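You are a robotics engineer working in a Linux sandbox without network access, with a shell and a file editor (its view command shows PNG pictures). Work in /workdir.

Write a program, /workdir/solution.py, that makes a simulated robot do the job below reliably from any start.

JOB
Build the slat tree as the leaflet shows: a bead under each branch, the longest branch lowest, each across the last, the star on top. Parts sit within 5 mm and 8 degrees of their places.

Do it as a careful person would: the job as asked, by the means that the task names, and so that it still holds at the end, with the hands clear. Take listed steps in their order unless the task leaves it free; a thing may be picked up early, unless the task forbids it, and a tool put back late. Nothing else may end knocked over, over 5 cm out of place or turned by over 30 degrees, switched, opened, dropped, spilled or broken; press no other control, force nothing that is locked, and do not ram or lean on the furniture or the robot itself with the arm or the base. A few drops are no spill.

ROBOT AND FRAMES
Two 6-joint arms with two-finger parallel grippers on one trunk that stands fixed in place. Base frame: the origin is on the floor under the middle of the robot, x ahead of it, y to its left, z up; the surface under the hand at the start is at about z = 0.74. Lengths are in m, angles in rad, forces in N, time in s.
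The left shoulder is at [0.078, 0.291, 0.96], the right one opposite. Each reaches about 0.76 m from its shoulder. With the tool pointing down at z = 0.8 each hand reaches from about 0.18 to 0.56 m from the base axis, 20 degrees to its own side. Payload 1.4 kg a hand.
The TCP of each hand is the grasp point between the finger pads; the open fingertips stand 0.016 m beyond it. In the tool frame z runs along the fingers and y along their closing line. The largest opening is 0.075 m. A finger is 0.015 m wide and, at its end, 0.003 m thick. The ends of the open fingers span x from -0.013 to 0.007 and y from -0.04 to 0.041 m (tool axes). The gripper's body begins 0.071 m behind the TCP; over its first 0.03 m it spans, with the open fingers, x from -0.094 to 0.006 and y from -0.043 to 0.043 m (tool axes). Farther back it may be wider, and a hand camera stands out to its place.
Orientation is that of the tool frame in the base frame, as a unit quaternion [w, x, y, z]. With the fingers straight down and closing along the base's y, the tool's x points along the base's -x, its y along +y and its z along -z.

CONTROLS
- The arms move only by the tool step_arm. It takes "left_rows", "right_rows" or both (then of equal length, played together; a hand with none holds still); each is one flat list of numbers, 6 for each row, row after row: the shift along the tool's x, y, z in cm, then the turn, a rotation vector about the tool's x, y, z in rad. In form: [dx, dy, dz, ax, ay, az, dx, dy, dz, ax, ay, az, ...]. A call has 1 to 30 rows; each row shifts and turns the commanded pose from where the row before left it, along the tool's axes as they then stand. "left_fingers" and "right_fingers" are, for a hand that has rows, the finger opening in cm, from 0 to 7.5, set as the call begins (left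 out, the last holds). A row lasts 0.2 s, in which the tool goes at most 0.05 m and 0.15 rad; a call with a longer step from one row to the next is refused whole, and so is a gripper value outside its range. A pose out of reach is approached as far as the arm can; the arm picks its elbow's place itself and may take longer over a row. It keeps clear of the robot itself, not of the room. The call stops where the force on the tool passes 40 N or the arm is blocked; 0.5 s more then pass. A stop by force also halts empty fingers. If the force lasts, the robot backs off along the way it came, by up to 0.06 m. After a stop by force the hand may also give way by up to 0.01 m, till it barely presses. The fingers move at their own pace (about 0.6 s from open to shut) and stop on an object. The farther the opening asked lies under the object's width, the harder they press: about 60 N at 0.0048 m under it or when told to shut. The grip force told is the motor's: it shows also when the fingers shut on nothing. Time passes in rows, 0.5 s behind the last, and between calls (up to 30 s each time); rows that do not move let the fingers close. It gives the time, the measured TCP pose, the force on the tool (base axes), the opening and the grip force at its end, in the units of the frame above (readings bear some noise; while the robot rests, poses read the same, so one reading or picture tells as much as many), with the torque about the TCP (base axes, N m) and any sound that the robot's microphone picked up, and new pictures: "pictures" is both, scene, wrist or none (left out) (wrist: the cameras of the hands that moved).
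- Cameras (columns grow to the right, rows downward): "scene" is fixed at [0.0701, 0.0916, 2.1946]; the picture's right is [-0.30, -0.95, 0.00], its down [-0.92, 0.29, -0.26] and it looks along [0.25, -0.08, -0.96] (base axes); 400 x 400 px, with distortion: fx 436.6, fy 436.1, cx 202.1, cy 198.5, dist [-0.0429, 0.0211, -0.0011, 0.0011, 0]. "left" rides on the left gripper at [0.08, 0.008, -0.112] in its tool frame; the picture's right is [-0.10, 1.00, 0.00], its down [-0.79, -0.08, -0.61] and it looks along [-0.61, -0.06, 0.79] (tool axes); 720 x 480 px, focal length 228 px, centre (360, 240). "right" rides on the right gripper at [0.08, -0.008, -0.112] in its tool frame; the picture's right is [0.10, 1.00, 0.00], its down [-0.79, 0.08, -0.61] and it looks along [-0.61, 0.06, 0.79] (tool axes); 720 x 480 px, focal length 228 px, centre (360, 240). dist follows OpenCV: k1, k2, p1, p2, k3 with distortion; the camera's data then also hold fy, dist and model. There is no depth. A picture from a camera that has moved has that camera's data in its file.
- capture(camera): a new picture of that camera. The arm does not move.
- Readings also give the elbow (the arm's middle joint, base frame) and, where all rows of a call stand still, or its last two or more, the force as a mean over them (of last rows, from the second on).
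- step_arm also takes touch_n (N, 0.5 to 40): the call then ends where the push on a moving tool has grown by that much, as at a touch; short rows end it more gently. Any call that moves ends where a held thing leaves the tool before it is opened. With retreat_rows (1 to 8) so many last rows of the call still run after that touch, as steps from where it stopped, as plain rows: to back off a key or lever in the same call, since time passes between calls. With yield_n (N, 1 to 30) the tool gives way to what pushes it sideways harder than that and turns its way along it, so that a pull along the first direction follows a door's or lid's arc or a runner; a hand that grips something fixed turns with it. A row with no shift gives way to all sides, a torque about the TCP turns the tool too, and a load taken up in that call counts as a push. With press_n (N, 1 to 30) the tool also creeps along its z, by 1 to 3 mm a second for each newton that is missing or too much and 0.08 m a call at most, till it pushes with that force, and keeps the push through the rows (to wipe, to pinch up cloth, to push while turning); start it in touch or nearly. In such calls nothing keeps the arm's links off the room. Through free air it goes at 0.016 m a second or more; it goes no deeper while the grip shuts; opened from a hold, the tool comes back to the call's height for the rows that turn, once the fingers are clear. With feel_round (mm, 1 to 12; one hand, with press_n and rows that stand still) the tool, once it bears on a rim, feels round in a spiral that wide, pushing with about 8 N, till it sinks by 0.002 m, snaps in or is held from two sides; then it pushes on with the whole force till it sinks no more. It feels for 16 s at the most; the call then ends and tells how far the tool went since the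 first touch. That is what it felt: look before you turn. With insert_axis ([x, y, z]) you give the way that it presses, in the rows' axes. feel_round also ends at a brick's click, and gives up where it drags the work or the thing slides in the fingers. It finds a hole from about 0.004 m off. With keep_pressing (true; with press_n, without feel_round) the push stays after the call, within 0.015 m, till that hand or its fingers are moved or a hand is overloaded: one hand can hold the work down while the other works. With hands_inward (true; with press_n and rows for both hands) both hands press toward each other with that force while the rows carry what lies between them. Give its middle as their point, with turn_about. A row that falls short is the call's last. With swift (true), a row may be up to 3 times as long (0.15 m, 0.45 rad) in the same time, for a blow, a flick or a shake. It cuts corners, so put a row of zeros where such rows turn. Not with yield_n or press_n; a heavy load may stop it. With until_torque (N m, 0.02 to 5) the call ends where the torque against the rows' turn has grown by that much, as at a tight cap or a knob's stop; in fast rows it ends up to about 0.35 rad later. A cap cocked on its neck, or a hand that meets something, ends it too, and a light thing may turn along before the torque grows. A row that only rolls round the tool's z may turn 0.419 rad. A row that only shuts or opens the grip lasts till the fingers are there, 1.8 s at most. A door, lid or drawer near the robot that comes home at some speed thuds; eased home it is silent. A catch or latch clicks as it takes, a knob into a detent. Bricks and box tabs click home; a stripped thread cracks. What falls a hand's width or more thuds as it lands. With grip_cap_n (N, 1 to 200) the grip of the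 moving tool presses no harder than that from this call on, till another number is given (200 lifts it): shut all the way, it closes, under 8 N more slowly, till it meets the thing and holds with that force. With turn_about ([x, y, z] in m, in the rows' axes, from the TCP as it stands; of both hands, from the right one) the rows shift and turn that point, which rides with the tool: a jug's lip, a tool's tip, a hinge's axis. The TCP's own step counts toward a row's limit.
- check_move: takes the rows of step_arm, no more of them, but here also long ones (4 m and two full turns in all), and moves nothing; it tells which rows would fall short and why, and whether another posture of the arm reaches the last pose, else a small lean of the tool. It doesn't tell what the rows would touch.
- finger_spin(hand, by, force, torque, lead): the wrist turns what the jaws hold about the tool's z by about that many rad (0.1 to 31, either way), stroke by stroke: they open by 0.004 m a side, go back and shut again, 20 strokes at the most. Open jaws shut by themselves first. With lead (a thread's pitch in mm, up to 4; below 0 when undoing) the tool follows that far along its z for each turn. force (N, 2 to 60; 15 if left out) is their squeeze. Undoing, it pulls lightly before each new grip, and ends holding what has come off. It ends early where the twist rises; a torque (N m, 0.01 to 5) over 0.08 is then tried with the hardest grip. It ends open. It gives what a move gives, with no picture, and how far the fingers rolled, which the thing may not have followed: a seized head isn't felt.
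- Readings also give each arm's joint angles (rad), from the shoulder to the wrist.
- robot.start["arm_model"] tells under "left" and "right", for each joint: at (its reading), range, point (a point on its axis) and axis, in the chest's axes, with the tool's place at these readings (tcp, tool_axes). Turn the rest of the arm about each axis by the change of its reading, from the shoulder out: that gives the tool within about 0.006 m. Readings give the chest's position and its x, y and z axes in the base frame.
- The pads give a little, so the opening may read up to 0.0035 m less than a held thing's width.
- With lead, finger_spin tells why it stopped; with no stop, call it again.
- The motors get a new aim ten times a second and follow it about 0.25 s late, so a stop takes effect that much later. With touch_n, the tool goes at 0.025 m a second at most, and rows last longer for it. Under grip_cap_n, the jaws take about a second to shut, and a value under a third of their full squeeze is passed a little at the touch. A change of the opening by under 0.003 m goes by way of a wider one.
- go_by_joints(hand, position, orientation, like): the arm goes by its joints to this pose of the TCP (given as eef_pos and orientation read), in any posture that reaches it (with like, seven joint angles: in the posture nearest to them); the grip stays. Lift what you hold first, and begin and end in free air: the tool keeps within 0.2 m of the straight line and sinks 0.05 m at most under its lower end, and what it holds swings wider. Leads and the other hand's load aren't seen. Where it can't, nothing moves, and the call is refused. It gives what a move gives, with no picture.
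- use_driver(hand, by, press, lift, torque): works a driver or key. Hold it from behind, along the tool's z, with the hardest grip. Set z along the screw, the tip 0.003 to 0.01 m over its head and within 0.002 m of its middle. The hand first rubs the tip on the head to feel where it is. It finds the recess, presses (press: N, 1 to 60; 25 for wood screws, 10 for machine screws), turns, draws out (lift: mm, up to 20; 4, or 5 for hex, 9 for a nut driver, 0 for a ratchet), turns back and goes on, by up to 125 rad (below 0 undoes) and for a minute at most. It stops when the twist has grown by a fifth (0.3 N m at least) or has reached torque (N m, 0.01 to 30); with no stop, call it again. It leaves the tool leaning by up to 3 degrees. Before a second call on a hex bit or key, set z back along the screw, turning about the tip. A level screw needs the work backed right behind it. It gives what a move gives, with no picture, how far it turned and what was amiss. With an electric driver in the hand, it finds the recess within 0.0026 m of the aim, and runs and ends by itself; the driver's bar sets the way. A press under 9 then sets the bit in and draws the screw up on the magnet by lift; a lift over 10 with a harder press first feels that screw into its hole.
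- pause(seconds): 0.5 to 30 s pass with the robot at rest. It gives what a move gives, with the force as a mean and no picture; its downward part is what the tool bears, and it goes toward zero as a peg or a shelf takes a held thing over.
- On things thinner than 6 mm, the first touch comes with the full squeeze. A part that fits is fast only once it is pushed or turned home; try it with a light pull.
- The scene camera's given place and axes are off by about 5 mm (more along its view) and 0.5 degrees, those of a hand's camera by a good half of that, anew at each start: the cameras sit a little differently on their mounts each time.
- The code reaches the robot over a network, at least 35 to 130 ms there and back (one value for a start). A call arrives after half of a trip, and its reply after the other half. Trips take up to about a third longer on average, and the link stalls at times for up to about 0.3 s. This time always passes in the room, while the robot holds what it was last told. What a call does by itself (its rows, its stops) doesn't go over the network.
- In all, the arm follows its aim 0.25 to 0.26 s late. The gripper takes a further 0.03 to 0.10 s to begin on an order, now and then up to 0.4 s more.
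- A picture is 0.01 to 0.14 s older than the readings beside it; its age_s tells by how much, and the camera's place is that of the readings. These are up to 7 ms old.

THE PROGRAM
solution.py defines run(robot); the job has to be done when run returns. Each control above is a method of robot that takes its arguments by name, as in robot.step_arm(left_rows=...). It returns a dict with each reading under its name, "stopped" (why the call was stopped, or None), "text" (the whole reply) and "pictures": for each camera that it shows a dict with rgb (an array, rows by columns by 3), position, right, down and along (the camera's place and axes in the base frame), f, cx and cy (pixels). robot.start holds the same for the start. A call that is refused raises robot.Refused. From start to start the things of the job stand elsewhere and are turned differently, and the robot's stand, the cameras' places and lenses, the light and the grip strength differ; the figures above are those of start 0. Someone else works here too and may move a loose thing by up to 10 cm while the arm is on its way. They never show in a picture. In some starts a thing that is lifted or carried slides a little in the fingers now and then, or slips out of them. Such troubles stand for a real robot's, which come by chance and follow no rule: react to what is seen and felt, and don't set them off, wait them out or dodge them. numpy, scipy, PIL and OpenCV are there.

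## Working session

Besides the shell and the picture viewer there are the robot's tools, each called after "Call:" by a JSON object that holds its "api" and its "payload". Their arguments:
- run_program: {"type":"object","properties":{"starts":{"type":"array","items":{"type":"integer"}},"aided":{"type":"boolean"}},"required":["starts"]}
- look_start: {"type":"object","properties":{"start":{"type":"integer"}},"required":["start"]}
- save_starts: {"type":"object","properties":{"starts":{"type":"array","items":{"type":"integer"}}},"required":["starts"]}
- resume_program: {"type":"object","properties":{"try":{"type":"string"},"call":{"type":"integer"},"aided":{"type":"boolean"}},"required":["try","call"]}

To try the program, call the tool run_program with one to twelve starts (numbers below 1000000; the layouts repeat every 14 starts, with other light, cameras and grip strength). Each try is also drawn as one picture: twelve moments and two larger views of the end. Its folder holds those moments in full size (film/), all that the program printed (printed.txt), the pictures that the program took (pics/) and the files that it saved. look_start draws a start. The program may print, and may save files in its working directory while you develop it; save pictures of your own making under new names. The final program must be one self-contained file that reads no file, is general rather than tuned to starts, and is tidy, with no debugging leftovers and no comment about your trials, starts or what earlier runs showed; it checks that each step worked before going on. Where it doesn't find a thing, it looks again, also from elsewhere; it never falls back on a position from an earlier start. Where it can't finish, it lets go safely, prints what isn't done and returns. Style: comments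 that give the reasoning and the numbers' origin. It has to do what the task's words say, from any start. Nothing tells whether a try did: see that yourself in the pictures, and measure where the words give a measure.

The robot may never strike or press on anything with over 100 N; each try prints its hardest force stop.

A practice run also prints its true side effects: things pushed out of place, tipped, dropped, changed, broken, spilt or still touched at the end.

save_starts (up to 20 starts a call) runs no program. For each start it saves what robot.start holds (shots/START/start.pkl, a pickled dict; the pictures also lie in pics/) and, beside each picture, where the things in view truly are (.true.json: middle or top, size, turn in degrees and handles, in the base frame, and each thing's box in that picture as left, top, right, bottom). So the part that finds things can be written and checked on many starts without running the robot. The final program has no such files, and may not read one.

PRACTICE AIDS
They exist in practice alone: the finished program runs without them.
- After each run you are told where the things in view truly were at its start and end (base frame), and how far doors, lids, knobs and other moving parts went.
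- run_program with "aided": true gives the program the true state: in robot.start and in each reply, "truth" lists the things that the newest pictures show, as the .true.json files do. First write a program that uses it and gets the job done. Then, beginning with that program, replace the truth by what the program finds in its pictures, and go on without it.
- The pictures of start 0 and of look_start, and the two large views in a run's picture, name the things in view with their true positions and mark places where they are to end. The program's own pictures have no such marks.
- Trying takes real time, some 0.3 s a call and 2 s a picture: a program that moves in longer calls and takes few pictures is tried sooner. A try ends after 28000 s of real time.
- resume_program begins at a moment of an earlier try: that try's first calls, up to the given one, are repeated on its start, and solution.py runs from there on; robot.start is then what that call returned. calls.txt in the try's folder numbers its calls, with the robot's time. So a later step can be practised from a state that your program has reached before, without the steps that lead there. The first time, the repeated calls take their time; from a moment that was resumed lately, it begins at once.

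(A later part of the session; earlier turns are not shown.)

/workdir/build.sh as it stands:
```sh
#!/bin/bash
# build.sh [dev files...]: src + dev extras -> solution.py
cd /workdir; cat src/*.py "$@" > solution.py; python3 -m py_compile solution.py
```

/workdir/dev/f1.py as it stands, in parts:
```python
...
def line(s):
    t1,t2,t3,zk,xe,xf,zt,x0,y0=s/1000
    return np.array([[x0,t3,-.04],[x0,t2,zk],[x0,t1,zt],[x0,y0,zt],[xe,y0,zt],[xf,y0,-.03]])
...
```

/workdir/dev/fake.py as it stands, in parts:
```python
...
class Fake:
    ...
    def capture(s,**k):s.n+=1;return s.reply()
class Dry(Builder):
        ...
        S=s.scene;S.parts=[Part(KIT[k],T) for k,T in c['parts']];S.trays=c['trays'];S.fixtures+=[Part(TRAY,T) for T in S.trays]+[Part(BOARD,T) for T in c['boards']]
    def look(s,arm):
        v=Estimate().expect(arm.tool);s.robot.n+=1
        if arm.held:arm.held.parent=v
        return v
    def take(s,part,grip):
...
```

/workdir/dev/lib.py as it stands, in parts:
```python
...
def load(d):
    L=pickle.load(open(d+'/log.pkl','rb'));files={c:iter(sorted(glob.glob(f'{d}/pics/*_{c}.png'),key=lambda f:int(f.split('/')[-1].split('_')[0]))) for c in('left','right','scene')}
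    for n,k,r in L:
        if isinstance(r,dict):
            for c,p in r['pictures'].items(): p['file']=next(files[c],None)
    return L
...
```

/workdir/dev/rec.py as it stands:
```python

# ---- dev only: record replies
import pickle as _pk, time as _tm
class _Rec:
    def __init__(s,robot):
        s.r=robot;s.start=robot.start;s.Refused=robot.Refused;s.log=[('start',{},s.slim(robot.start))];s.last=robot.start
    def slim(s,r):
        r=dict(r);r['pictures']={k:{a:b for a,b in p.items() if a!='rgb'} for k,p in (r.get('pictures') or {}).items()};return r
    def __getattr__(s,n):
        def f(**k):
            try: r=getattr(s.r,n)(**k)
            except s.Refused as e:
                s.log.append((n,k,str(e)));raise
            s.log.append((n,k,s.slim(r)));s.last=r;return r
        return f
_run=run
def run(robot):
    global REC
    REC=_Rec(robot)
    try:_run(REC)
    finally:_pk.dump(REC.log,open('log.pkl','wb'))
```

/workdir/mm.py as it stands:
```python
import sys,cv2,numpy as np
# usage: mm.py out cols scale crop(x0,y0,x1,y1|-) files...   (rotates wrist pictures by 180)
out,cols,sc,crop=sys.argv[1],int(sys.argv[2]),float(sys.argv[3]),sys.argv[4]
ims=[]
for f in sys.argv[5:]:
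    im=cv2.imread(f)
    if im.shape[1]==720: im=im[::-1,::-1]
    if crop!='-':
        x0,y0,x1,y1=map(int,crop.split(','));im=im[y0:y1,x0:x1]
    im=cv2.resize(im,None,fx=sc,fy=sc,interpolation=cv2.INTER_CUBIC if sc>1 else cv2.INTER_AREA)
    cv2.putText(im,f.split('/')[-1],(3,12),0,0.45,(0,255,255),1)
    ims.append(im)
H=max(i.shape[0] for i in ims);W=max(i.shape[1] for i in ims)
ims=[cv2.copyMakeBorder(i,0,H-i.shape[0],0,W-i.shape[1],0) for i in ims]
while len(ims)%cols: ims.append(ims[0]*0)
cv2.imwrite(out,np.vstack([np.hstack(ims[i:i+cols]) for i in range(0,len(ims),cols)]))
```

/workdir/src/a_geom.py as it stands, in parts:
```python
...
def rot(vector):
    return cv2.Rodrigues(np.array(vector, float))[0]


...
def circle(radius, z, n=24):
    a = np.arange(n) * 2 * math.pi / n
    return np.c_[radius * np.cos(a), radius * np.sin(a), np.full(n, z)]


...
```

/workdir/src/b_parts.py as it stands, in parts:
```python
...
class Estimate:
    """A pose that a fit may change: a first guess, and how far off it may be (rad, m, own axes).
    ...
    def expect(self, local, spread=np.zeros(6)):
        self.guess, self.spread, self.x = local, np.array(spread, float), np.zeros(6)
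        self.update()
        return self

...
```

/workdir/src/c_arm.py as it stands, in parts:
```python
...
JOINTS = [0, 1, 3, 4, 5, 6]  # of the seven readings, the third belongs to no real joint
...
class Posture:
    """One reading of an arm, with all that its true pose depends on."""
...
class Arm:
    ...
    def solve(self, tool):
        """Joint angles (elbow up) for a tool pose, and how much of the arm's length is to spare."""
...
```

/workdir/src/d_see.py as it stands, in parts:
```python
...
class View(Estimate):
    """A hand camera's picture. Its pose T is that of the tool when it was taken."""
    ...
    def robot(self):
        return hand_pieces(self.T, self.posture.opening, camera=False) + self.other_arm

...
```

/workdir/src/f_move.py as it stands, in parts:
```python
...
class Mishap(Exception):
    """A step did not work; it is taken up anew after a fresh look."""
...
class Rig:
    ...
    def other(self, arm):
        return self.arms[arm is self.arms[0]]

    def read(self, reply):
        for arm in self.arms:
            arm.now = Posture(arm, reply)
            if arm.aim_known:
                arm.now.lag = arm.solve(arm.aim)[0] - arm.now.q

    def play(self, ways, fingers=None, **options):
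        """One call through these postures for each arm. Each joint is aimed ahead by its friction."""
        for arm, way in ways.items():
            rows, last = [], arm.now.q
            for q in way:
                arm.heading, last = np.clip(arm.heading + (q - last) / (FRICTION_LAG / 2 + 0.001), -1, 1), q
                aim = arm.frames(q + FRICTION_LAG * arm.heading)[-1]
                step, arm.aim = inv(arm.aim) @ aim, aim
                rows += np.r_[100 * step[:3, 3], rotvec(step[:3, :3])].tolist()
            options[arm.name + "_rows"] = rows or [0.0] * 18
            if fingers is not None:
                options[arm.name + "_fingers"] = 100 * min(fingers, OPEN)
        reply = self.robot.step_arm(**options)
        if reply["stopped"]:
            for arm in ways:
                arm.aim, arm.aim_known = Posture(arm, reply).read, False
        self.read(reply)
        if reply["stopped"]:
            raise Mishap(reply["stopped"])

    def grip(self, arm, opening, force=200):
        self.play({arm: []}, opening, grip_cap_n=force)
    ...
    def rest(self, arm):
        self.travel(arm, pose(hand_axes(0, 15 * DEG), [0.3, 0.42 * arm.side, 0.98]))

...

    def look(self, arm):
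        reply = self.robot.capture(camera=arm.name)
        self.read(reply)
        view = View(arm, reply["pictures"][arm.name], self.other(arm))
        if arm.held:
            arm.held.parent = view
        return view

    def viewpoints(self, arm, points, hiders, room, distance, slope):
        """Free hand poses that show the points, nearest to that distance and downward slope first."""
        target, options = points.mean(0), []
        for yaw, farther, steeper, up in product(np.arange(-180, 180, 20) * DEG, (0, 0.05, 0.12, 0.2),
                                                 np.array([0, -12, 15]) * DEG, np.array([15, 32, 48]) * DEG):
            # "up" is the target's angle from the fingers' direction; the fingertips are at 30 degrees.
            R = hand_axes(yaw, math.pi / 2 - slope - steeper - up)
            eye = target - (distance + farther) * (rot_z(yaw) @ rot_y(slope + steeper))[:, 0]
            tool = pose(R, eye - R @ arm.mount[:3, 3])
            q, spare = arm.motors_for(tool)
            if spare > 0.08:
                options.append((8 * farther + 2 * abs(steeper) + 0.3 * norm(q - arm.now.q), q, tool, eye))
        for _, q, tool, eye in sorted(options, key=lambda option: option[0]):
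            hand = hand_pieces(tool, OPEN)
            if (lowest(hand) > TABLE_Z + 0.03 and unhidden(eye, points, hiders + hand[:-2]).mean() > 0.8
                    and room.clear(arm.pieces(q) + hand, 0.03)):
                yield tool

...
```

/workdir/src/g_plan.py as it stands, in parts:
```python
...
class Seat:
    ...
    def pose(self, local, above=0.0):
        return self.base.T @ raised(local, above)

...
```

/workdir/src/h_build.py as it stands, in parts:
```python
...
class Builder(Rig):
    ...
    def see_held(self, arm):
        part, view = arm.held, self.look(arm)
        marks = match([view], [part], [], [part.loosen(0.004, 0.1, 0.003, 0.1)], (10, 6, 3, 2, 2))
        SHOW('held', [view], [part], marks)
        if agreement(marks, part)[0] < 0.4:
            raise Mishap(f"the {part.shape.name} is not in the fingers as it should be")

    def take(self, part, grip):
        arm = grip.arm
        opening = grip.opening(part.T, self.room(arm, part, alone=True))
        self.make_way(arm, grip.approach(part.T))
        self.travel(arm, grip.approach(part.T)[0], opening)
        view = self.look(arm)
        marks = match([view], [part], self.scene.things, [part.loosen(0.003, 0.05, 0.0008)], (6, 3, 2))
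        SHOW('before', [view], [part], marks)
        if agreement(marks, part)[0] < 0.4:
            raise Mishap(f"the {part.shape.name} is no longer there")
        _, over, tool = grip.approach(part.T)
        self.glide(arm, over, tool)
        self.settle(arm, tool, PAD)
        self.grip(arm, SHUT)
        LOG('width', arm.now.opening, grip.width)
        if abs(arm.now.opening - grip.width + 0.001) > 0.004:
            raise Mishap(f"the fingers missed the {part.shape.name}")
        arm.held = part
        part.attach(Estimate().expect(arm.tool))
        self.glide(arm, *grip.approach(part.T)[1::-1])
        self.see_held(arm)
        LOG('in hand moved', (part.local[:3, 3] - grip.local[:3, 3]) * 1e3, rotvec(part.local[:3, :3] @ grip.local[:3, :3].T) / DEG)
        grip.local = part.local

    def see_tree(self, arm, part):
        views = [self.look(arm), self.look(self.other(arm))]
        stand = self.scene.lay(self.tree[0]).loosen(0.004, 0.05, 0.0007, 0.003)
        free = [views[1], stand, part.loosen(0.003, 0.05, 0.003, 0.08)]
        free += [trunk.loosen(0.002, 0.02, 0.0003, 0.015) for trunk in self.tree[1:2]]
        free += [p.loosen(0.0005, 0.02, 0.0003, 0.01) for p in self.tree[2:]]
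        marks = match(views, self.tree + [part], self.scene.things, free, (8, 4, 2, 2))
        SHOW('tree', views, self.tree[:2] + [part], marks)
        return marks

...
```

Call:
{"api": "run_program", "payload": {"starts": [0], "aided": true}}

```text
start 0: the program crashed; ended at 3 s after 2 calls; force stops 0; side effects: none; picture: runs/008_start0/film.png
truly, at the start (base frame, m): log slice stand middle [0.518, 0.029, 0.758], turned -176.0 degrees; square tree trunk middle [0.435, -0.256, 0.749], turned -87.0 degrees; tree bead middle [0.292, -0.122, 0.748], turned 94.0 degrees; tree branch middle [0.377, 0.33, 0.75], turned -86.0 degrees; tree bead middle [0.311, 0.038, 0.748], turned 173.0 degrees; tree branch middle [0.519, 0.144, 0.746], turned 177.0 degrees; tree bead middle [0.333, -0.324, 0.752], turned -24.0 degrees; tree branch middle [0.269, 0.272, 0.75], turned -86.0 degrees; tree bead middle [0.348, -0.029, 0.748], turned -113.0 degrees; tree branch middle [0.671, 0.334, 0.746], turned -55.0 degrees; tree bead middle [0.355, -0.147, 0.748], turned -111.0 degrees; tree branch middle [0.251, 0.049, 0.746], turned -113.0 degrees; tree bead middle [0.35, -0.382, 0.752], turned 177.0 degrees; tree branch middle [0.301, 0.394, 0.75], turned 43.0 degrees; tree bead middle [0.55, -0.412, 0.752], turned -91.0 degrees; tree branch middle [0.329, 0.487, 0.746], turned -63.0 degrees
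truly, at the end (base frame, m): log slice stand middle [0.518, 0.029, 0.758], turned -176.0 degrees; square tree trunk middle [0.435, -0.256, 0.749], turned -87.0 degrees; tree bead middle [0.292, -0.122, 0.748], turned 94.0 degrees; tree branch middle [0.377, 0.33, 0.75], turned -86.0 degrees; tree bead middle [0.311, 0.038, 0.748], turned 173.0 degrees; tree branch middle [0.519, 0.144, 0.746], turned 177.0 degrees; tree bead middle [0.333, -0.324, 0.752], turned -24.0 degrees; tree branch middle [0.269, 0.272, 0.75], turned -86.0 degrees; tree bead middle [0.348, -0.029, 0.748], turned -113.0 degrees; tree branch middle [0.671, 0.334, 0.746], turned -55.0 degrees; tree bead middle [0.355, -0.147, 0.748], turned -111.0 degrees; tree branch middle [0.251, 0.049, 0.746], turned -113.0 degrees; tree bead middle [0.35, -0.382, 0.752], turned 177.0 degrees; tree branch middle [0.301, 0.394, 0.75], turned 43.0 degrees; tree bead middle [0.55, -0.412, 0.752], turned -91.0 degrees; tree branch middle [0.329, 0.487, 0.746], turned -63.0 degrees
Traceback (most recent call last):
  File "solution.py", line 1459, in run
    try:_run(REC)
        ~~~~^^^^^
  File "solution.py", line 1409, in run
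    Builder(robot).build()
    ~~~~~~~~~~~~~~~~~~~~^^
  File "solution.py", line 1393, in build
    self.survey()
    ~~~~~~~~~~~^^
  File "solution.py", line 1111, in survey
    views += [self.look(arm) for arm in self.arms]
              ~~~~~~~~~^^^^^
  File "solution.py", line 1080, in look
    self.read(reply)
    ~~~~~~~~~^^^^^^^
  File "solution.py", line 989, in read
    arm.now = Posture(arm, reply)
              ~~~~~~~^^^^^^^^^^^^
  File "solution.py", line 304, in __init__
    w, x, y, z = reply[arm.name + "_orientation"]
                 ~~~~~^^^^^^^^^^^^^^^^^^^^^^^^^^^
KeyError: 'left_orientation'
```

```bash
cd /workdir; python3 - <<'E'
s=open('src/f_move.py').read()
i=s.index('    def look(self');j=s.index('    def viewpoints')
s=s[:i]+'''    def look(self, *arms):
        """A view from each of these hands, at rest."""
        reply = self.play({arm: [] for arm in arms}, pictures="wrist")
        views = [View(arm, reply["pictures"][arm.name], self.other(arm)) for arm in arms]
        for view in views:
            if view.arm.held:
                view.arm.held.parent = view
        return views

'''+s[j:]
s=s.replace('''            raise Mishap(reply["stopped"])
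''','''            raise Mishap(reply["stopped"])
        return reply
''').replace('views += [self.look(arm) for arm in self.arms]','views += self.look(*self.arms)').replace('rows or [0.0] * 18','rows or [0.0] * (6 if fingers is None else 24)')
open('src/f_move.py','w').write(s)
s=open('src/h_build.py').read()
s=s.replace('part, view = arm.held, self.look(arm)','part, view = arm.held, self.look(arm)[0]').replace('view = self.look(arm)\n','view = self.look(arm)[0]\n').replace('[self.look(arm), self.look(self.other(arm))]','self.look(arm, self.other(arm))')
open('src/h_build.py','w').write(s)
s=open('dev/fake.py').read()
s=s.replace('''    def look(s,arm):
        v=Estimate().expect(arm.tool);s.robot.n+=1
        if arm.held:arm.held.parent=v
        return v''','''    def look(s,*arms):
        V=[Estimate().expect(arm.tool) for arm in arms];s.robot.n+=1
        for arm,v in zip(arms,V):
            v.arm=arm
            if arm.held:arm.held.parent=v
        return V''')
open('dev/fake.py','w').write(s)
E
./build.sh dev/dbg.py dev/rec.py
```

```text
(no output)
```

Call:
{"api": "run_program", "payload": {"starts": [13], "aided": true}}

```text
start 13: the program crashed; ended at 465 s after 263 calls; force stops 0; side effects: none; picture: runs/009_start13/film.png
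truly, at the start (base frame, m): log slice stand middle [0.464, 0.013, 0.758], turned -90.0 degrees; square tree trunk middle [0.445, -0.15, 0.749], turned -90.0 degrees; tree bead middle [0.557, -0.352, 0.752], turned 67.0 degrees; tree branch middle [0.405, 0.418, 0.75], turned 96.0 degrees; tree bead middle [0.333, 0.003, 0.748], turned 17.0 degrees; tree branch middle [0.551, 0.442, 0.75], turned -90.0 degrees; tree bead middle [0.282, 0.013, 0.748], turned -101.0 degrees; tree branch middle [0.328, 0.35, 0.75], turned -90.0 degrees; tree bead middle [0.619, 0.022, 0.748], turned -50.0 degrees; tree branch middle [0.359, 0.12, 0.746], turned -2.0 degrees; tree bead middle [0.397, -0.347, 0.752], turned 44.0 degrees; tree branch middle [0.607, 0.104, 0.746], turned 160.0 degrees; tree bead middle [0.397, -0.435, 0.748], turned -127.0 degrees; tree branch middle [0.391, 0.559, 0.746], turned -154.0 degrees; tree bead middle [0.541, -0.247, 0.752], turned 125.0 degrees; tree branch middle [0.741, 0.381, 0.746], turned 21.0 degrees
truly, at the end (base frame, m): log slice stand middle [0.464, 0.015, 0.758], turned -88.0 degrees; square tree trunk middle [0.464, 0.015, 0.867], turned -88.0 degrees; tree bead middle [0.556, -0.352, 0.752], turned 67.0 degrees; tree branch middle [0.464, 0.015, 0.798], turned 2.0 degrees; tree bead middle [0.464, 0.015, 0.784], turned 58.0 degrees; tree branch middle [0.464, 0.015, 0.826], turned 92.0 degrees; tree bead middle [0.464, 0.015, 0.812], turned 6.0 degrees; tree branch middle [0.464, 0.015, 0.853], turned -179.0 degrees; tree bead middle [0.463, 0.014, 0.867], turned -15.0 degrees; tree branch middle [0.359, 0.12, 0.746], turned -2.0 degrees; tree bead middle [0.396, -0.347, 0.752], turned 45.0 degrees; tree branch middle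 [0.607, 0.104, 0.746], turned 160.0 degrees; tree bead middle [0.397, -0.435, 0.748], turned -127.0 degrees; tree branch middle [0.391, 0.559, 0.746], turned -154.0 degrees; tree bead middle [0.464, 0.015, 0.839], turned 131.0 degrees; tree branch middle [0.741, 0.381, 0.746], turned 21.0 degrees
Traceback (most recent call last):
  File "solution.py", line 1461, in run
    try:_run(REC)
        ~~~~^^^^^
  File "solution.py", line 1411, in run
    Builder(robot).build()
    ~~~~~~~~~~~~~~~~~~~~^^
  File "solution.py", line 1404, in build
    raise Mishap("no plan")
<run_path>.Mishap: no plan
```

```bash
cd /workdir; head -c 7000 runs/009_start13/log.txt
```

```text
[22 12s] plan trunk right -15.0
[24 12s] before trunk 0.88/229 d[9.2 0.6 0.5] tilt 90.0/90 yaw 0.1/-90 z0.749
[25 12s] settle 2.2
[26 12s] settle 1.9
[27 12s] settle 1.1
[28 12s] settle 2.1
[29 12s] settle 2.2
[31 12s] width 0.0089 0.01
[33 12s] held trunk 0.95/156 d[10.8 -0.7 -0.2] tilt 89.9/90 yaw 121.0/-90 z0.792
[33 12s] in hand moved [-0.83  0.03 -1.24] [-0.2   0.07 -0.09]
[33 12s] drop 0.0
[37 12s] tree stand 0.55/487 d[9.8 2.1 0.7] tilt 0.2/0 yaw 93.1/-90 z0.758 | trunk 0.69/309 d[10.3  1.2  0.8] tilt 0.4/0 yaw 2.4/-87 z0.9
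[37 12s] miss [1.36 2.73 2.34] [ 0.14 -0.33  0.67]
[38 12s] settle 3.8
[39 12s] settle 0.7
[40 12s] tree stand 0.58/472 d[10.4  3.1  0.5] tilt 0.3/0 yaw 92.0/-90 z0.758 | trunk 0.64/307 d[10.2  0.3  0.7] tilt 0.2/0 yaw 3.5/-86 z0.902
[40 12s] miss [0.98 1.56 0.36] [-0.48 -0.06 -1.51]
[41 12s] settle 1.3
[42 12s] settle 2.1
[43 12s] settle 1.3
[44 12s] settle 0.7
[45 13s] tree stand 0.57/461 d[10.   3.7  0.5] tilt 0.2/0 yaw 91.3/-90 z0.758 | trunk 0.67/305 d[10.   1.5  1.4] tilt 0.4/1 yaw 1.0/-88 z0.902
[45 13s] miss [-0.41  0.98 -0.38] [0.19 0.06 0.38]
[47 13s] tree stand 0.57/524 d[8.8 2.1 0.9] tilt 0.3/0 yaw 91.0/-90 z0.758 | trunk 0.67/281 d[9.5 0.4 0.9] tilt 0.4/1 yaw -0.1/-88 z0.884
[47 13s] engaged [-0.23 -1.41  1.51] [0.  0.8 3.4]
[48 13s] down [ 0.53 -1.31  4.16] [0.  0.1 5.2]
[49 13s] push [ 2.04 -2.12 -0.29] [-1.3  0.1  4.2]
[50 13s] push [ 2.73 -1.53 -0.24] [-3.2 -1.7  6.1]
[51 13s] push [ 3.11 -1.45 -0.65] [-6.7 -5.6  9.5]
[52 13s] push [ 1.99 -0.53  0.86] [ 1.2  0.7 -4. ]
[53 13s] tree stand 0.49/636 d[7.5 0.4 1.2] tilt 0.2/0 yaw 91.0/-88 z0.758 | trunk 0.70/236 d[ 8.4 -0.3  2.3] tilt 0.2/1 yaw -1.3/-88 z0.867
[56 13s] tree stand 0.51/546 d[9.1 1.3 1. ] tilt 0.0/0 yaw 91.6/-88 z0.758 | trunk 0.77/344 d[10.1  1.8  0.2] tilt 1.4/1 yaw 2.2/-88 z0.867
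[56 13s] seated [-1.4   0.93 -0.27]
[56 14s] plan bead left 47.0
[59 14s] before bead 0.83/59 d[ 9.4 -2.5  0.2] tilt 0.0/0 yaw 118.6/17 z0.748
[60 15s] settle 1.1
[61 15s] settle 2.2
[62 15s] settle 1.8
[63 15s] settle 0.8
[64 15s] width 0.0236 0.027
[66 15s] held bead 0.82/32 d[11.5  0.   0.1] tilt 1.9/1 yaw 118.5/21 z0.78
[66 15s] in hand moved [ 0.48  0.1  -1.2 ] [-0.68  1.2   1.19]
[66 15s] drop 0.0963
[70 15s] tree stand 0.86/103 d[10.6  0.5  0.4] tilt 0.1/0 yaw 91.0/-88 z0.758 | trunk 0.84/280 d[11.   0.7 -0.5] tilt 1.3/1 yaw 1.5/-88 z0.867 | bead 0.73/50 d[9.8 1.5 0.4] tilt 2.6/2 yaw 167.2/70 z1.001
[70 15s] miss [ 1.53 -1.5  -0.39] [ 2.17  1.17 -0.62]
[71 15s] settle 1.2
[72 15s] settle 0.9
[73 15s] settle 0.8
[74 15s] settle 0.7
[75 15s] tree stand 0.85/130 d[10.1 -0.9  0.6] tilt 0.0/0 yaw 90.4/-88 z0.758 | trunk 0.83/279 d[10.5 -0.9 -0.4] tilt 1.4/1 yaw 0.9/-88 z0.867 | bead 0.81/49 d[10.3 -0.1 -0.2] tilt 1.6/2 yaw 166.5/69 z1.001
[75 15s] miss [-1.4  -1.8   0.32] [ 0.11  0.32 -0.63]
[76 15s] settle 0.6
[77 15s] tree stand 0.86/131 d[10.2 -1.   0.7] tilt 0.0/0 yaw 89.9/-88 z0.758 | trunk 0.85/278 d[10.6 -1.  -0.3] tilt 1.4/1 yaw 0.2/-88 z0.867 | bead 0.82/68 d[ 9.2 -0.1 -0.3] tilt 1.2/2 yaw 166.0/69 z1.002
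[77 15s] miss [ 0.87 -1.03 -0.54] [-0.05 -0.46 -0.74]
[78 15s] settle 3.6
[79 15s] settle 1.3
[80 15s] settle 2.4
[81 15s] settle 1.4
[82 15s] settle 1.6
[84 15s] tree stand 0.86/116 d[10.1 -1.1  0.7] tilt 0.0/0 yaw 89.8/-88 z0.758 | trunk 0.84/276 d[10.5 -1.  -0.4] tilt 1.4/1 yaw 0.1/-88 z0.867 | bead 0.84/70 d[10.3 -1.   0.7] tilt 1.6/1 yaw 165.0/68 z1.001
[84 15s] miss [-1.34  1.93 -0.57] [0.4  0.46 0.05]
[85 15s] settle 1.3
[86 15s] settle 1.0
[87 15s] settle 1.1
[88 15s] settle 1.0
[89 15s] settle 1.0
[92 16s] tree stand 0.82/168 d[11.3  1.2  0.5] tilt 0.0/0 yaw 89.4/-88 z0.758 | trunk 0.80/261 d[10.9  1.3 -0.6] tilt 1.8/2 yaw -0.4/-88 z0.867 | bead 0.74/68 d[10.6  1.1  0.4] tilt 1.3/2 yaw 165.2/68 z0.98
[92 16s] engaged [ 0.55  0.09 -0.52] [ 0.6 -1.6  2.6]
[93 16s] down [ 1.47 -0.19  1.51] [-6.2  2.9  2.1]
[94 16s] tree stand 0.56/331 d[9.6 2.8 1. ] tilt 0.1/0 yaw 89.6/-88 z0.758 | trunk 0.51/258 d[10.1  2.7 -0. ] tilt 1.0/1 yaw -0.2/-88 z0.867 | bead 0.59/34 d[10.2  2.3  0.4] tilt 1.8/2 yaw 164.5/67 z0.882
[97 16s] tree stand 0.53/314 d[10.   2.4  1. ] tilt 0.1/0 yaw 90.0/-88 z0.758 | trunk 0.80/304 d[10.1  2.2 -0.2] tilt 0.9/1 yaw 0.2/-88 z0.867 | bead 0.18/27 d[10.7  0.6  1.5] tilt 0.6/0 yaw 165.2/57 z0.784
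[97 16s] seated [ 0.68 -0.88  0.86]
[97 16s] plan 180 mm branch left 42.0
[99 16s] before branch 0.95/114 d[ 9.2  1.2 -0. ] tilt 0.0/0 yaw 95.9/96 z0.75
[100 16s] settle 1.1
[101 16s] settle 1.3
[102 16s] settle 1.1
[103 16s] settle 1.4
[104 16s] settle 0.9
[105 16s] width 0.0229 0.024
[107 16s] held branch 0.81/79 d[10.5 -0.2 -0.2] tilt 1.1/0 yaw 95.5/96 z0.785
[107 16s] in hand moved [ 0.36 -0.17 -0.93] [-0.42  0.36  0.79]
[107 16s] drop 0.0
[111 17s] tree stand 0.50/147 d[ 9.3 -0.7  0.7] tilt 0.0/0 yaw 90.4/-88 z0.758 | trunk 0.80/233 d[ 9.6 -0.1 -0.4] tilt 1.0/1 yaw 0.8/-88 z0.867 | branch 0.83/205 d[10.3 -0.4  0.7] tilt 0.6/0 yaw 0.3/0 z0.996
[111 17s] miss [ 2.01 -2.88  2.37] [ 1.48 -0.12  0.42]
[112 17s] settle 2.3
[113 17s] settle 1.8
[114 17s] settle 1.0
[115 17s] settle 5.0
[116 17s] settle 2.5
[118 17s] tree stand 0.56/139 d[10.5 -0.2  0.9] tilt 0.0/0 yaw 90.6/-88 z0.758 | trunk 0.77/239 d[10.6  0.3 -0.3] tilt 0.8/1 yaw 0.9/-88 z0.867 | branch 0.83/205 d[10.5  1.   0.7] tilt 0.9/1 yaw 1.1/1 z0.998
[118 17s] miss [-1.5   1.47  0.46] [-0.02  0.38 -0.18]
[119 17s] settle 2.1
[120 17s] settle 3.9
[121 17s] settle 1.5
[122 17s] settle 2.4
[123 17s] settle 3.8
[125 17s] tree stand 0.59/136 d[11.   0.6  0.5] tilt 0.0/0 yaw 90.4/-88 z0.758 | trunk 0.80/241 d[11.   0.9 -0.7] tilt 0.9/1 yaw 0.8/-88 z0.867 | branch 0.81/205 d[11.   1.3  1. ] tilt 0.6/1 yaw 0.9/1 z1.0
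[125 17s] miss [-1.86  1.56 -2.18] [ 0.3   0.2  -0.09]
[126 17s] settle 1.7
[127 17s] settle 1.5
[128 17s] settle 1.7
[129 17s] settle 0.7
[130 17s] tree stand 0.56/142 d[10.4  0.3  0.6] tilt 0.0/0 yaw 90.0/-88 z0.758 | trunk 0.83/237 d[10.8  0.6 -0.6] tilt 0.9/1 yaw 0.3/-88 z0.867 | branch 0.81/204 d[11.2  0.9  0.5] tilt 0.3/1 yaw 0.9/1 z0.999
[130 17s] miss [-0.22 -0.37 -0.68] [ 0.57  0.09 -0.58]
[132 17s] tree stand 0.39/169 d[ 9.  -0.5  1. ] tilt 0.0/0 yaw 89.5/-88 z0.758 | trunk 0.78/202 d[10.  -0.7 -0.3] tilt 0.6/1 yaw -0.3/-88 z0.867 | branch 0.86/204 d[10.4 -0.   0.7] tilt 0.9/2 yaw 0.3/0 z0.978
[132 17s] engaged [-0.3  -0.12 -0.53] [ 4.4 -4.2  1.7]
[133 17s] down [0.44 1.3  2.72] [-0.7 -0.7  3.4]
[134 17s] tree stand 0.45/292 d[9.  1.4 1.4] tilt 0.1/0 yaw 89.1/-88 z0.758 | trunk 0.63/177 d[10.9  0.7  0. ] tilt 1.2/1 yaw -0.8/-88 z0.867 | branch 0.88/70 d[12.5  1.5  0.6] tilt 1.6/1 yaw 0.1/0 z0.801
[137 17s] tree stand 0.49/242 d[ 9.3 -1.7  0.8] tilt 0.2/0 yaw 89.1/-88 z0.758 | trunk 0.84/210 d[10.3 -1.4 -0.5] tilt 0.3/0 yaw -0.7/-89 z0.867 | branch 0.81/83 d[11.2 -1.4  0.9] tilt 0.9/0 yaw -0.2/0 z0.798
[137 18s] seated [ 1.01 -0.29  0.32]
[137 18s] plan bead left 47.0
[139 18s] before bead 0.85/59 d[10.4 -2.  -0.1] tilt 0.0/0 yaw 116.2/-101 z0.748
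[140 18s] settle 2.8
[141 18s] settle 1.6
[
```

```bash
cd /workdir
cd runs/009_start13; grep -E 'engaged|down|seated|plan|width' log.txt | tail -n 27; python3 ../../mm.py ../../v1.png 2 0.75 - show_0045_tree.jpg show_0053_tree.jpg show_0077_tree.jpg show_0094_tree.jpg show_0130_tree.jpg $(ls show*tree.jpg | tail -1)
```

```text
[133 17s] down [0.44 1.3  2.72] [-0.7 -0.7  3.4]
[137 18s] seated [ 1.01 -0.29  0.32]
[137 18s] plan bead left 47.0
[145 18s] width 0.0253 0.027
[165 19s] engaged [ 0.19 -0.5   1.63] [ 1.5 -0.8  1.9]
[166 19s] down [ 1.21 -1.51  5.  ] [-0.5  0.3  4.7]
[170 19s] seated [ 0.45 -0.07  0.27]
[170 19s] plan 158 mm branch left 47.0
[176 20s] width 0.0228 0.024
[185 20s] engaged [ 0.26 -0.12  0.88] [ 9.7 -3.1  2.2]
[186 20s] down [0.14 0.69 1.8 ] [0.8 0.2 2.4]
[190 21s] seated [ 0.03 -0.4   0.38]
[190 21s] plan bead right 47.0
[199 21s] width 0.0253 0.027
[212 22s] engaged [ 0.05  1.17 -0.39] [7.  6.4 1.6]
[213 22s] down [0.14 1.03 2.67] [-0.1 -0.1  3.1]
[217 22s] seated [ 0.29 -0.46 -0.25]
[217 22s] plan 136 mm branch left 36.0
[223 22s] width 0.0228 0.024
[235 23s] engaged [ 0.34 -0.24  0.25] [ 7.3 -6.7  2.9]
[236 23s] down [-0.73 -0.78  2.35] [0.2 1.  2.3]
[240 24s] seated [-0.01 -0.33 -0.36]
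[240 24s] plan bead left 52.0
[246 24s] width 0.0258 0.027
[258 25s] engaged [-4.62  0.54  1.17] [ 1.1 -1.7  2.9]
[259 25s] down [-0.21  0.76  2.98] [-0.9  0.5  2.4]
[263 26s] seated [-0.58 -0.74  0.13]
```

View /workdir/v1.png

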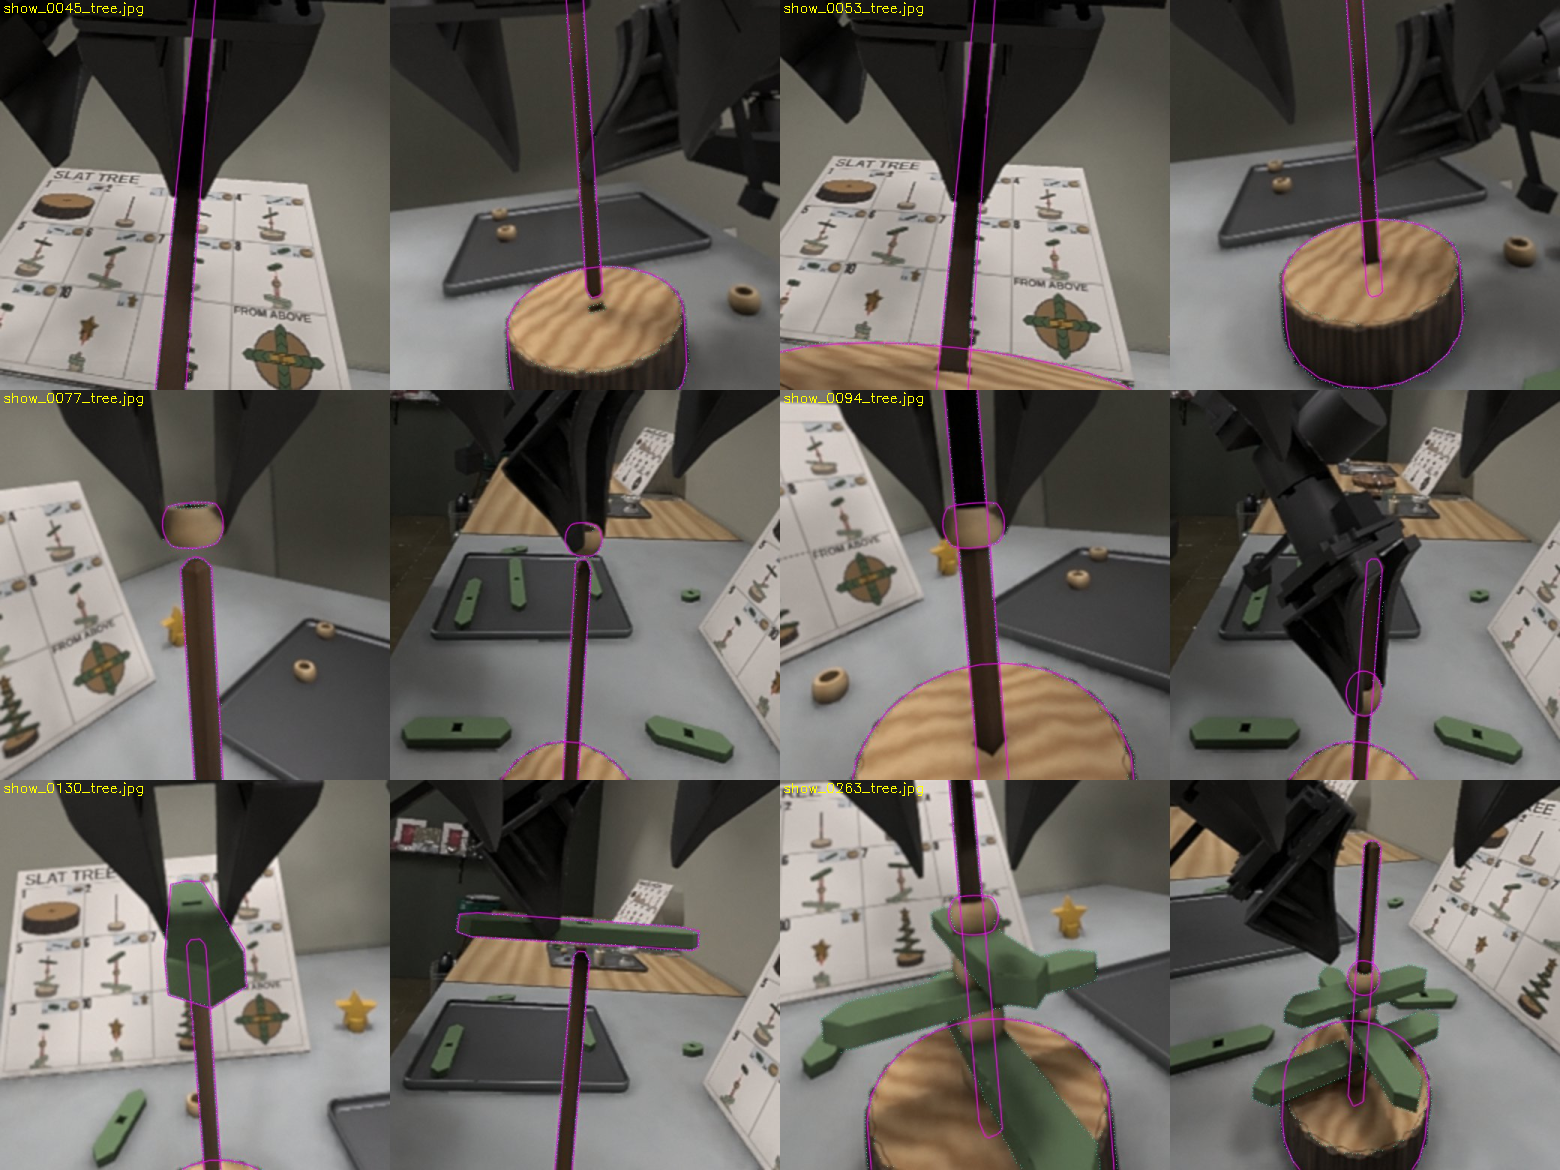

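```bash
cd /workdir/dev; cat > k4.py <<'E'
from lib import *
D=[]
for d in sys.argv[1:]:
  L=load('../runs/'+d)
  for a in [Arm(n,L[0][2]) for n in('left','right')]:
    q0=a.now.q;a0=q0
    for n,k,r in L[1:]:
        if r['stopped']:break
        R=np.reshape(k.get(a.name+'_rows',[]),(-1,6))
        for row in R: a.aim=a.aim@pose(rot(row[3:]),row[:3]/100)
        q=Posture(a,r).q;a1=a.solve(a.aim)[0];D.append((len(R),np.abs(R).sum()>0,a0-q0,a1-q0,q-q0));q0=q;a0=a1
print('no rows',np.std([d[4] for d in D if d[0]==0],0)*1e3,'zero rows',np.std([d[4] for d in D if d[0] and not d[1]],0)*1e3)
X=np.array([d[2:] for d in D if d[1] and d[0]<=3])*1e3
im=np.full((600,1200,3),255,np.uint8)
for j in range(6):
    o=np.array([200+400*(j%3),150+300*(j//3)]);sc=10 if j<3 else 6
    cv2.line(im,o-[190,0],o+[190,0],(200,200,200));cv2.line(im,o-[0,140],o+[0,140],(200,200,200));cv2.line(im,o-[140,-140],o+[140,-140],(200,200,200))
    for x in X:
        if abs(x[1,j])*sc<195 and abs(x[2,j])*sc<145:cv2.circle(im,np.int32(o+[x[1,j]*sc,-x[2,j]*sc]),2,(0,0,255) if x[0,j]*x[1,j]<0 else (255,0,0),-1)
cv2.imwrite('../v1.png',im)
E
python3 k4.py 009_start13 007_start0
```

```text
no rows [0.392 0.753 1.23  1.578 0.9   1.133] zero rows [0.757 1.313 2.349 3.191 1.733 2.23 ]
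```

View /workdir/v1.png

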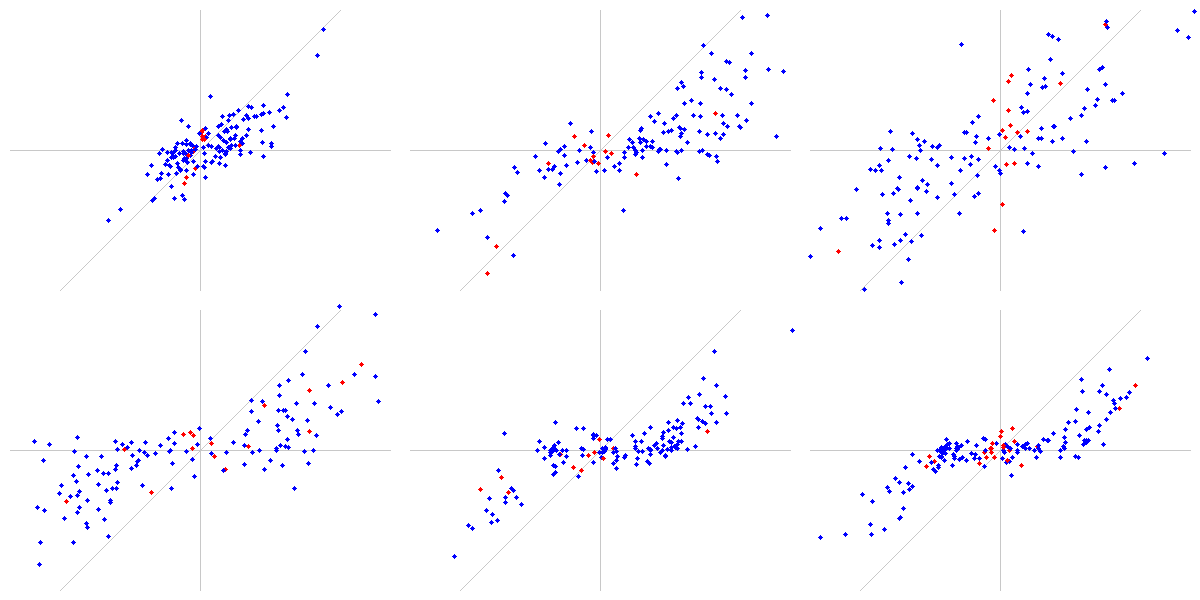

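```bash
cd /workdir/dev; cat > k5.py <<'E'
from lib import *
np.set_printoptions(precision=1,suppress=True,linewidth=190,floatmode='fixed')
L=load('../runs/009_start13');a=Arm('left',L[0][2]);Z=[];N=[];p0=a.now.read
for i,(n,k,r) in enumerate(L[1:],1):
    R=np.reshape(k.get(a.name+'_rows',[]),(-1,6))
    for row in R: a.aim=a.aim@pose(rot(row[3:]),row[:3]/100)
    p=Posture(a,r);d=(p.read-p0)[:3,3]*1e3;p0=p.read
    if not len(R):N.append(d)
    elif not R.any():Z.append(d)
    if i==110:o=p.read[:3,3];qo=p.q
    if 110<=i<=130:print(i,len(R),int(R.any()),'aim',(a.aim[:3,3]-o)*1e3,'read',(p.read[:3,3]-o)*1e3,'aq',((a.solve(a.aim)[0]-qo)*1e3).round().astype(int),'q',((np.array(r['left_joint angles'])[JOINTS]-qo)*1e3).round().astype(int),'ik',((p.q-qo)*1e3).round().astype(int),p.force)
print(np.std(Z,0),np.std(N,0))
E
python3 k5.py
```

```text
110 5 1 aim [ 3.4 -1.1  1.3] read [0.0 0.0 0.0] aq [  1   2  -1 -16  11 -10] q [ 0  0  1 -2  0  1] ik [0 0 0 0 0 0] [ 3.9 -4.0  3.0]
111 1 0 aim [ 3.4 -1.1  1.3] read [ 0.2 -0.2  0.0] aq [  1   2  -1 -16  11 -10] q [ 0  0  2 -3  0  1] ik [ 0 -2  3 -5  0 -1] [ 4.1 -4.2  3.6]
112 3 1 aim [ 0.9 -2.1  1.5] read [ 0.6 -4.0  3.7] aq [ 12  38 -64  54  32   6] q [ 12  30 -57  44  20   1] ik [ 12  29 -58  43  19   0] [-5.6  8.6 -3.9]
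113 2 1 aim [ 2.0 -2.1  0.7] read [ 0.6 -3.1  1.9] aq [ 11  41 -65  53  36  19] q [ 12  35 -59  49  25   6] ik [ 12  35 -62  51  25   7] [ 1.3 -2.1  2.3]
114 2 1 aim [ 4.6 -3.8  1.6] read [ 1.8 -3.3  1.8] aq [ 10  41 -64  39  37  19] q [ 10  39 -64  49  28  11] ik [ 11  39 -66  51  27  12] [ 2.2 -2.2  2.0]
115 2 1 aim [ 5.8 -4.7  1.5] read [ 1.8 -3.5 -1.8] aq [ 10  39 -57  25  37  14] q [ 12  35 -47  33  27  11] ik [ 11  37 -50  36  26  10] [ 7.1 -6.9  2.8]
116 2 1 aim [ 6.8 -5.2  4.3] read [ 3.7 -5.3  1.4] aq [ 10  38 -65  26  37  11] q [ 12  37 -55  28  27  11] ik [ 12  37 -57  30  28  11] [-0.7  1.1 -3.4]
117 2 1 aim [ 5.6 -3.1  3.9] read [ 4.2 -4.3  1.9] aq [  8  39 -67  38  37   8] q [  8  33 -54  28  27   9] ik [  9  35 -57  30  28  10] [ 4.2 -5.4 -0.2]
118 1 0 aim [ 5.6 -3.1  3.9] read [ 4.2 -4.3  2.0] aq [  8  39 -67  38  37   8] q [  8  33 -54  28  27   9] ik [  9  34 -55  28  26  10] [ 3.2 -4.4  0.0]
119 2 1 aim [ 0.3 -1.3  2.6] read [ 0.8 -1.9  2.9] aq [  5  24 -49  43   9   3] q [  7  25 -48  38  20   9] ik [  8  24 -48  40  21  11] [-3.2  2.6 -4.8]
120 2 1 aim [ 2.7 -3.3  2.4] read [ 0.0 -1.7  0.5] aq [  3  28 -52  32   4  -5] q [  7  23 -40  35  11   2] ik [  6  22 -37  33   9   1] [-0.2 -1.7 -1.1]
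121 2 1 aim [ 4.7 -4.6  2.8] read [ 2.5 -2.2  3.6] aq [  3  36 -63  33   8   1] q [  3  26 -54  37   9   2] ik [  2  25 -52  36   7   2] [-5.8  5.5 -3.4]
122 2 1 aim [ 6.6 -6.2  3.0] read [ 3.3 -4.1  4.1] aq [  5  38 -63  22  16   5] q [  5  32 -61  37  11   4] ik [  5  31 -62  38  11   4] [-5.9  6.5 -3.2]
123 2 1 aim [ 7.6 -5.8  2.7] read [ 4.2 -5.1  4.3] aq [  6  38 -59  16  24   7] q [  7  32 -61  30  16   4] ik [  6  31 -60  30  15   5] [-1.5  2.8  1.2]
124 2 1 aim [ 7.9 -5.1  2.3] read [ 4.7 -3.9  3.8] aq [  4  38 -58  16  26  11] q [  3  32 -57  28  16   4] ik [  4  30 -56  27  16   5] [ 1.4 -2.4  2.0]
125 1 0 aim [ 7.9 -5.1  2.3] read [ 4.8 -3.9  3.7] aq [  4  38 -58  16  26  11] q [  3  30 -55  28  16   4] ik [  4  30 -56  27  16   4] [ 2.0 -3.0  2.9]
126 2 1 aim [ 4.3 -2.9  3.7] read [ 1.3 -2.2  2.3] aq [  5  19 -36  12  20   3] q [  7  18 -33  23  16   4] ik [  6  18 -34  23  15   4] [ 5.7 -7.1  3.2]
127 2 1 aim [ 6.2 -2.8  3.3] read [ 2.7 -1.6  3.0] aq [  2  26 -44  13  21   0] q [  3  19 -38  23  16   2] ik [  3  19 -38  23  15   3] [-0.5  0.7 -0.9]
128 2 1 aim [ 6.4 -2.9  2.0] read [ 2.8 -1.4  2.9] aq [  3  30 -46  14  22  -2] q [  3  19 -38  23  16   2] ik [  3  19 -37  22  15   2] [ 1.4 -0.4  1.3]
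129 2 1 aim [ 6.5 -2.8  1.2] read [ 2.9 -2.3  2.3] aq [  3  33 -49  17  24  -3] q [  5  23 -40  23  16   2] ik [  4  22 -39  22  16   3] [-5.9  7.5 -2.7]
130 1 0 aim [ 6.5 -2.8  1.2] read [ 3.0 -2.3  2.3] aq [  3  33 -49  17  24  -3] q [  5  23 -41  23  16   2] ik [  4  22 -39  22  15   3] [-5.7  5.5 -4.0]
[0.4 0.3 0.4] [0.1 0.2 0.2]
```

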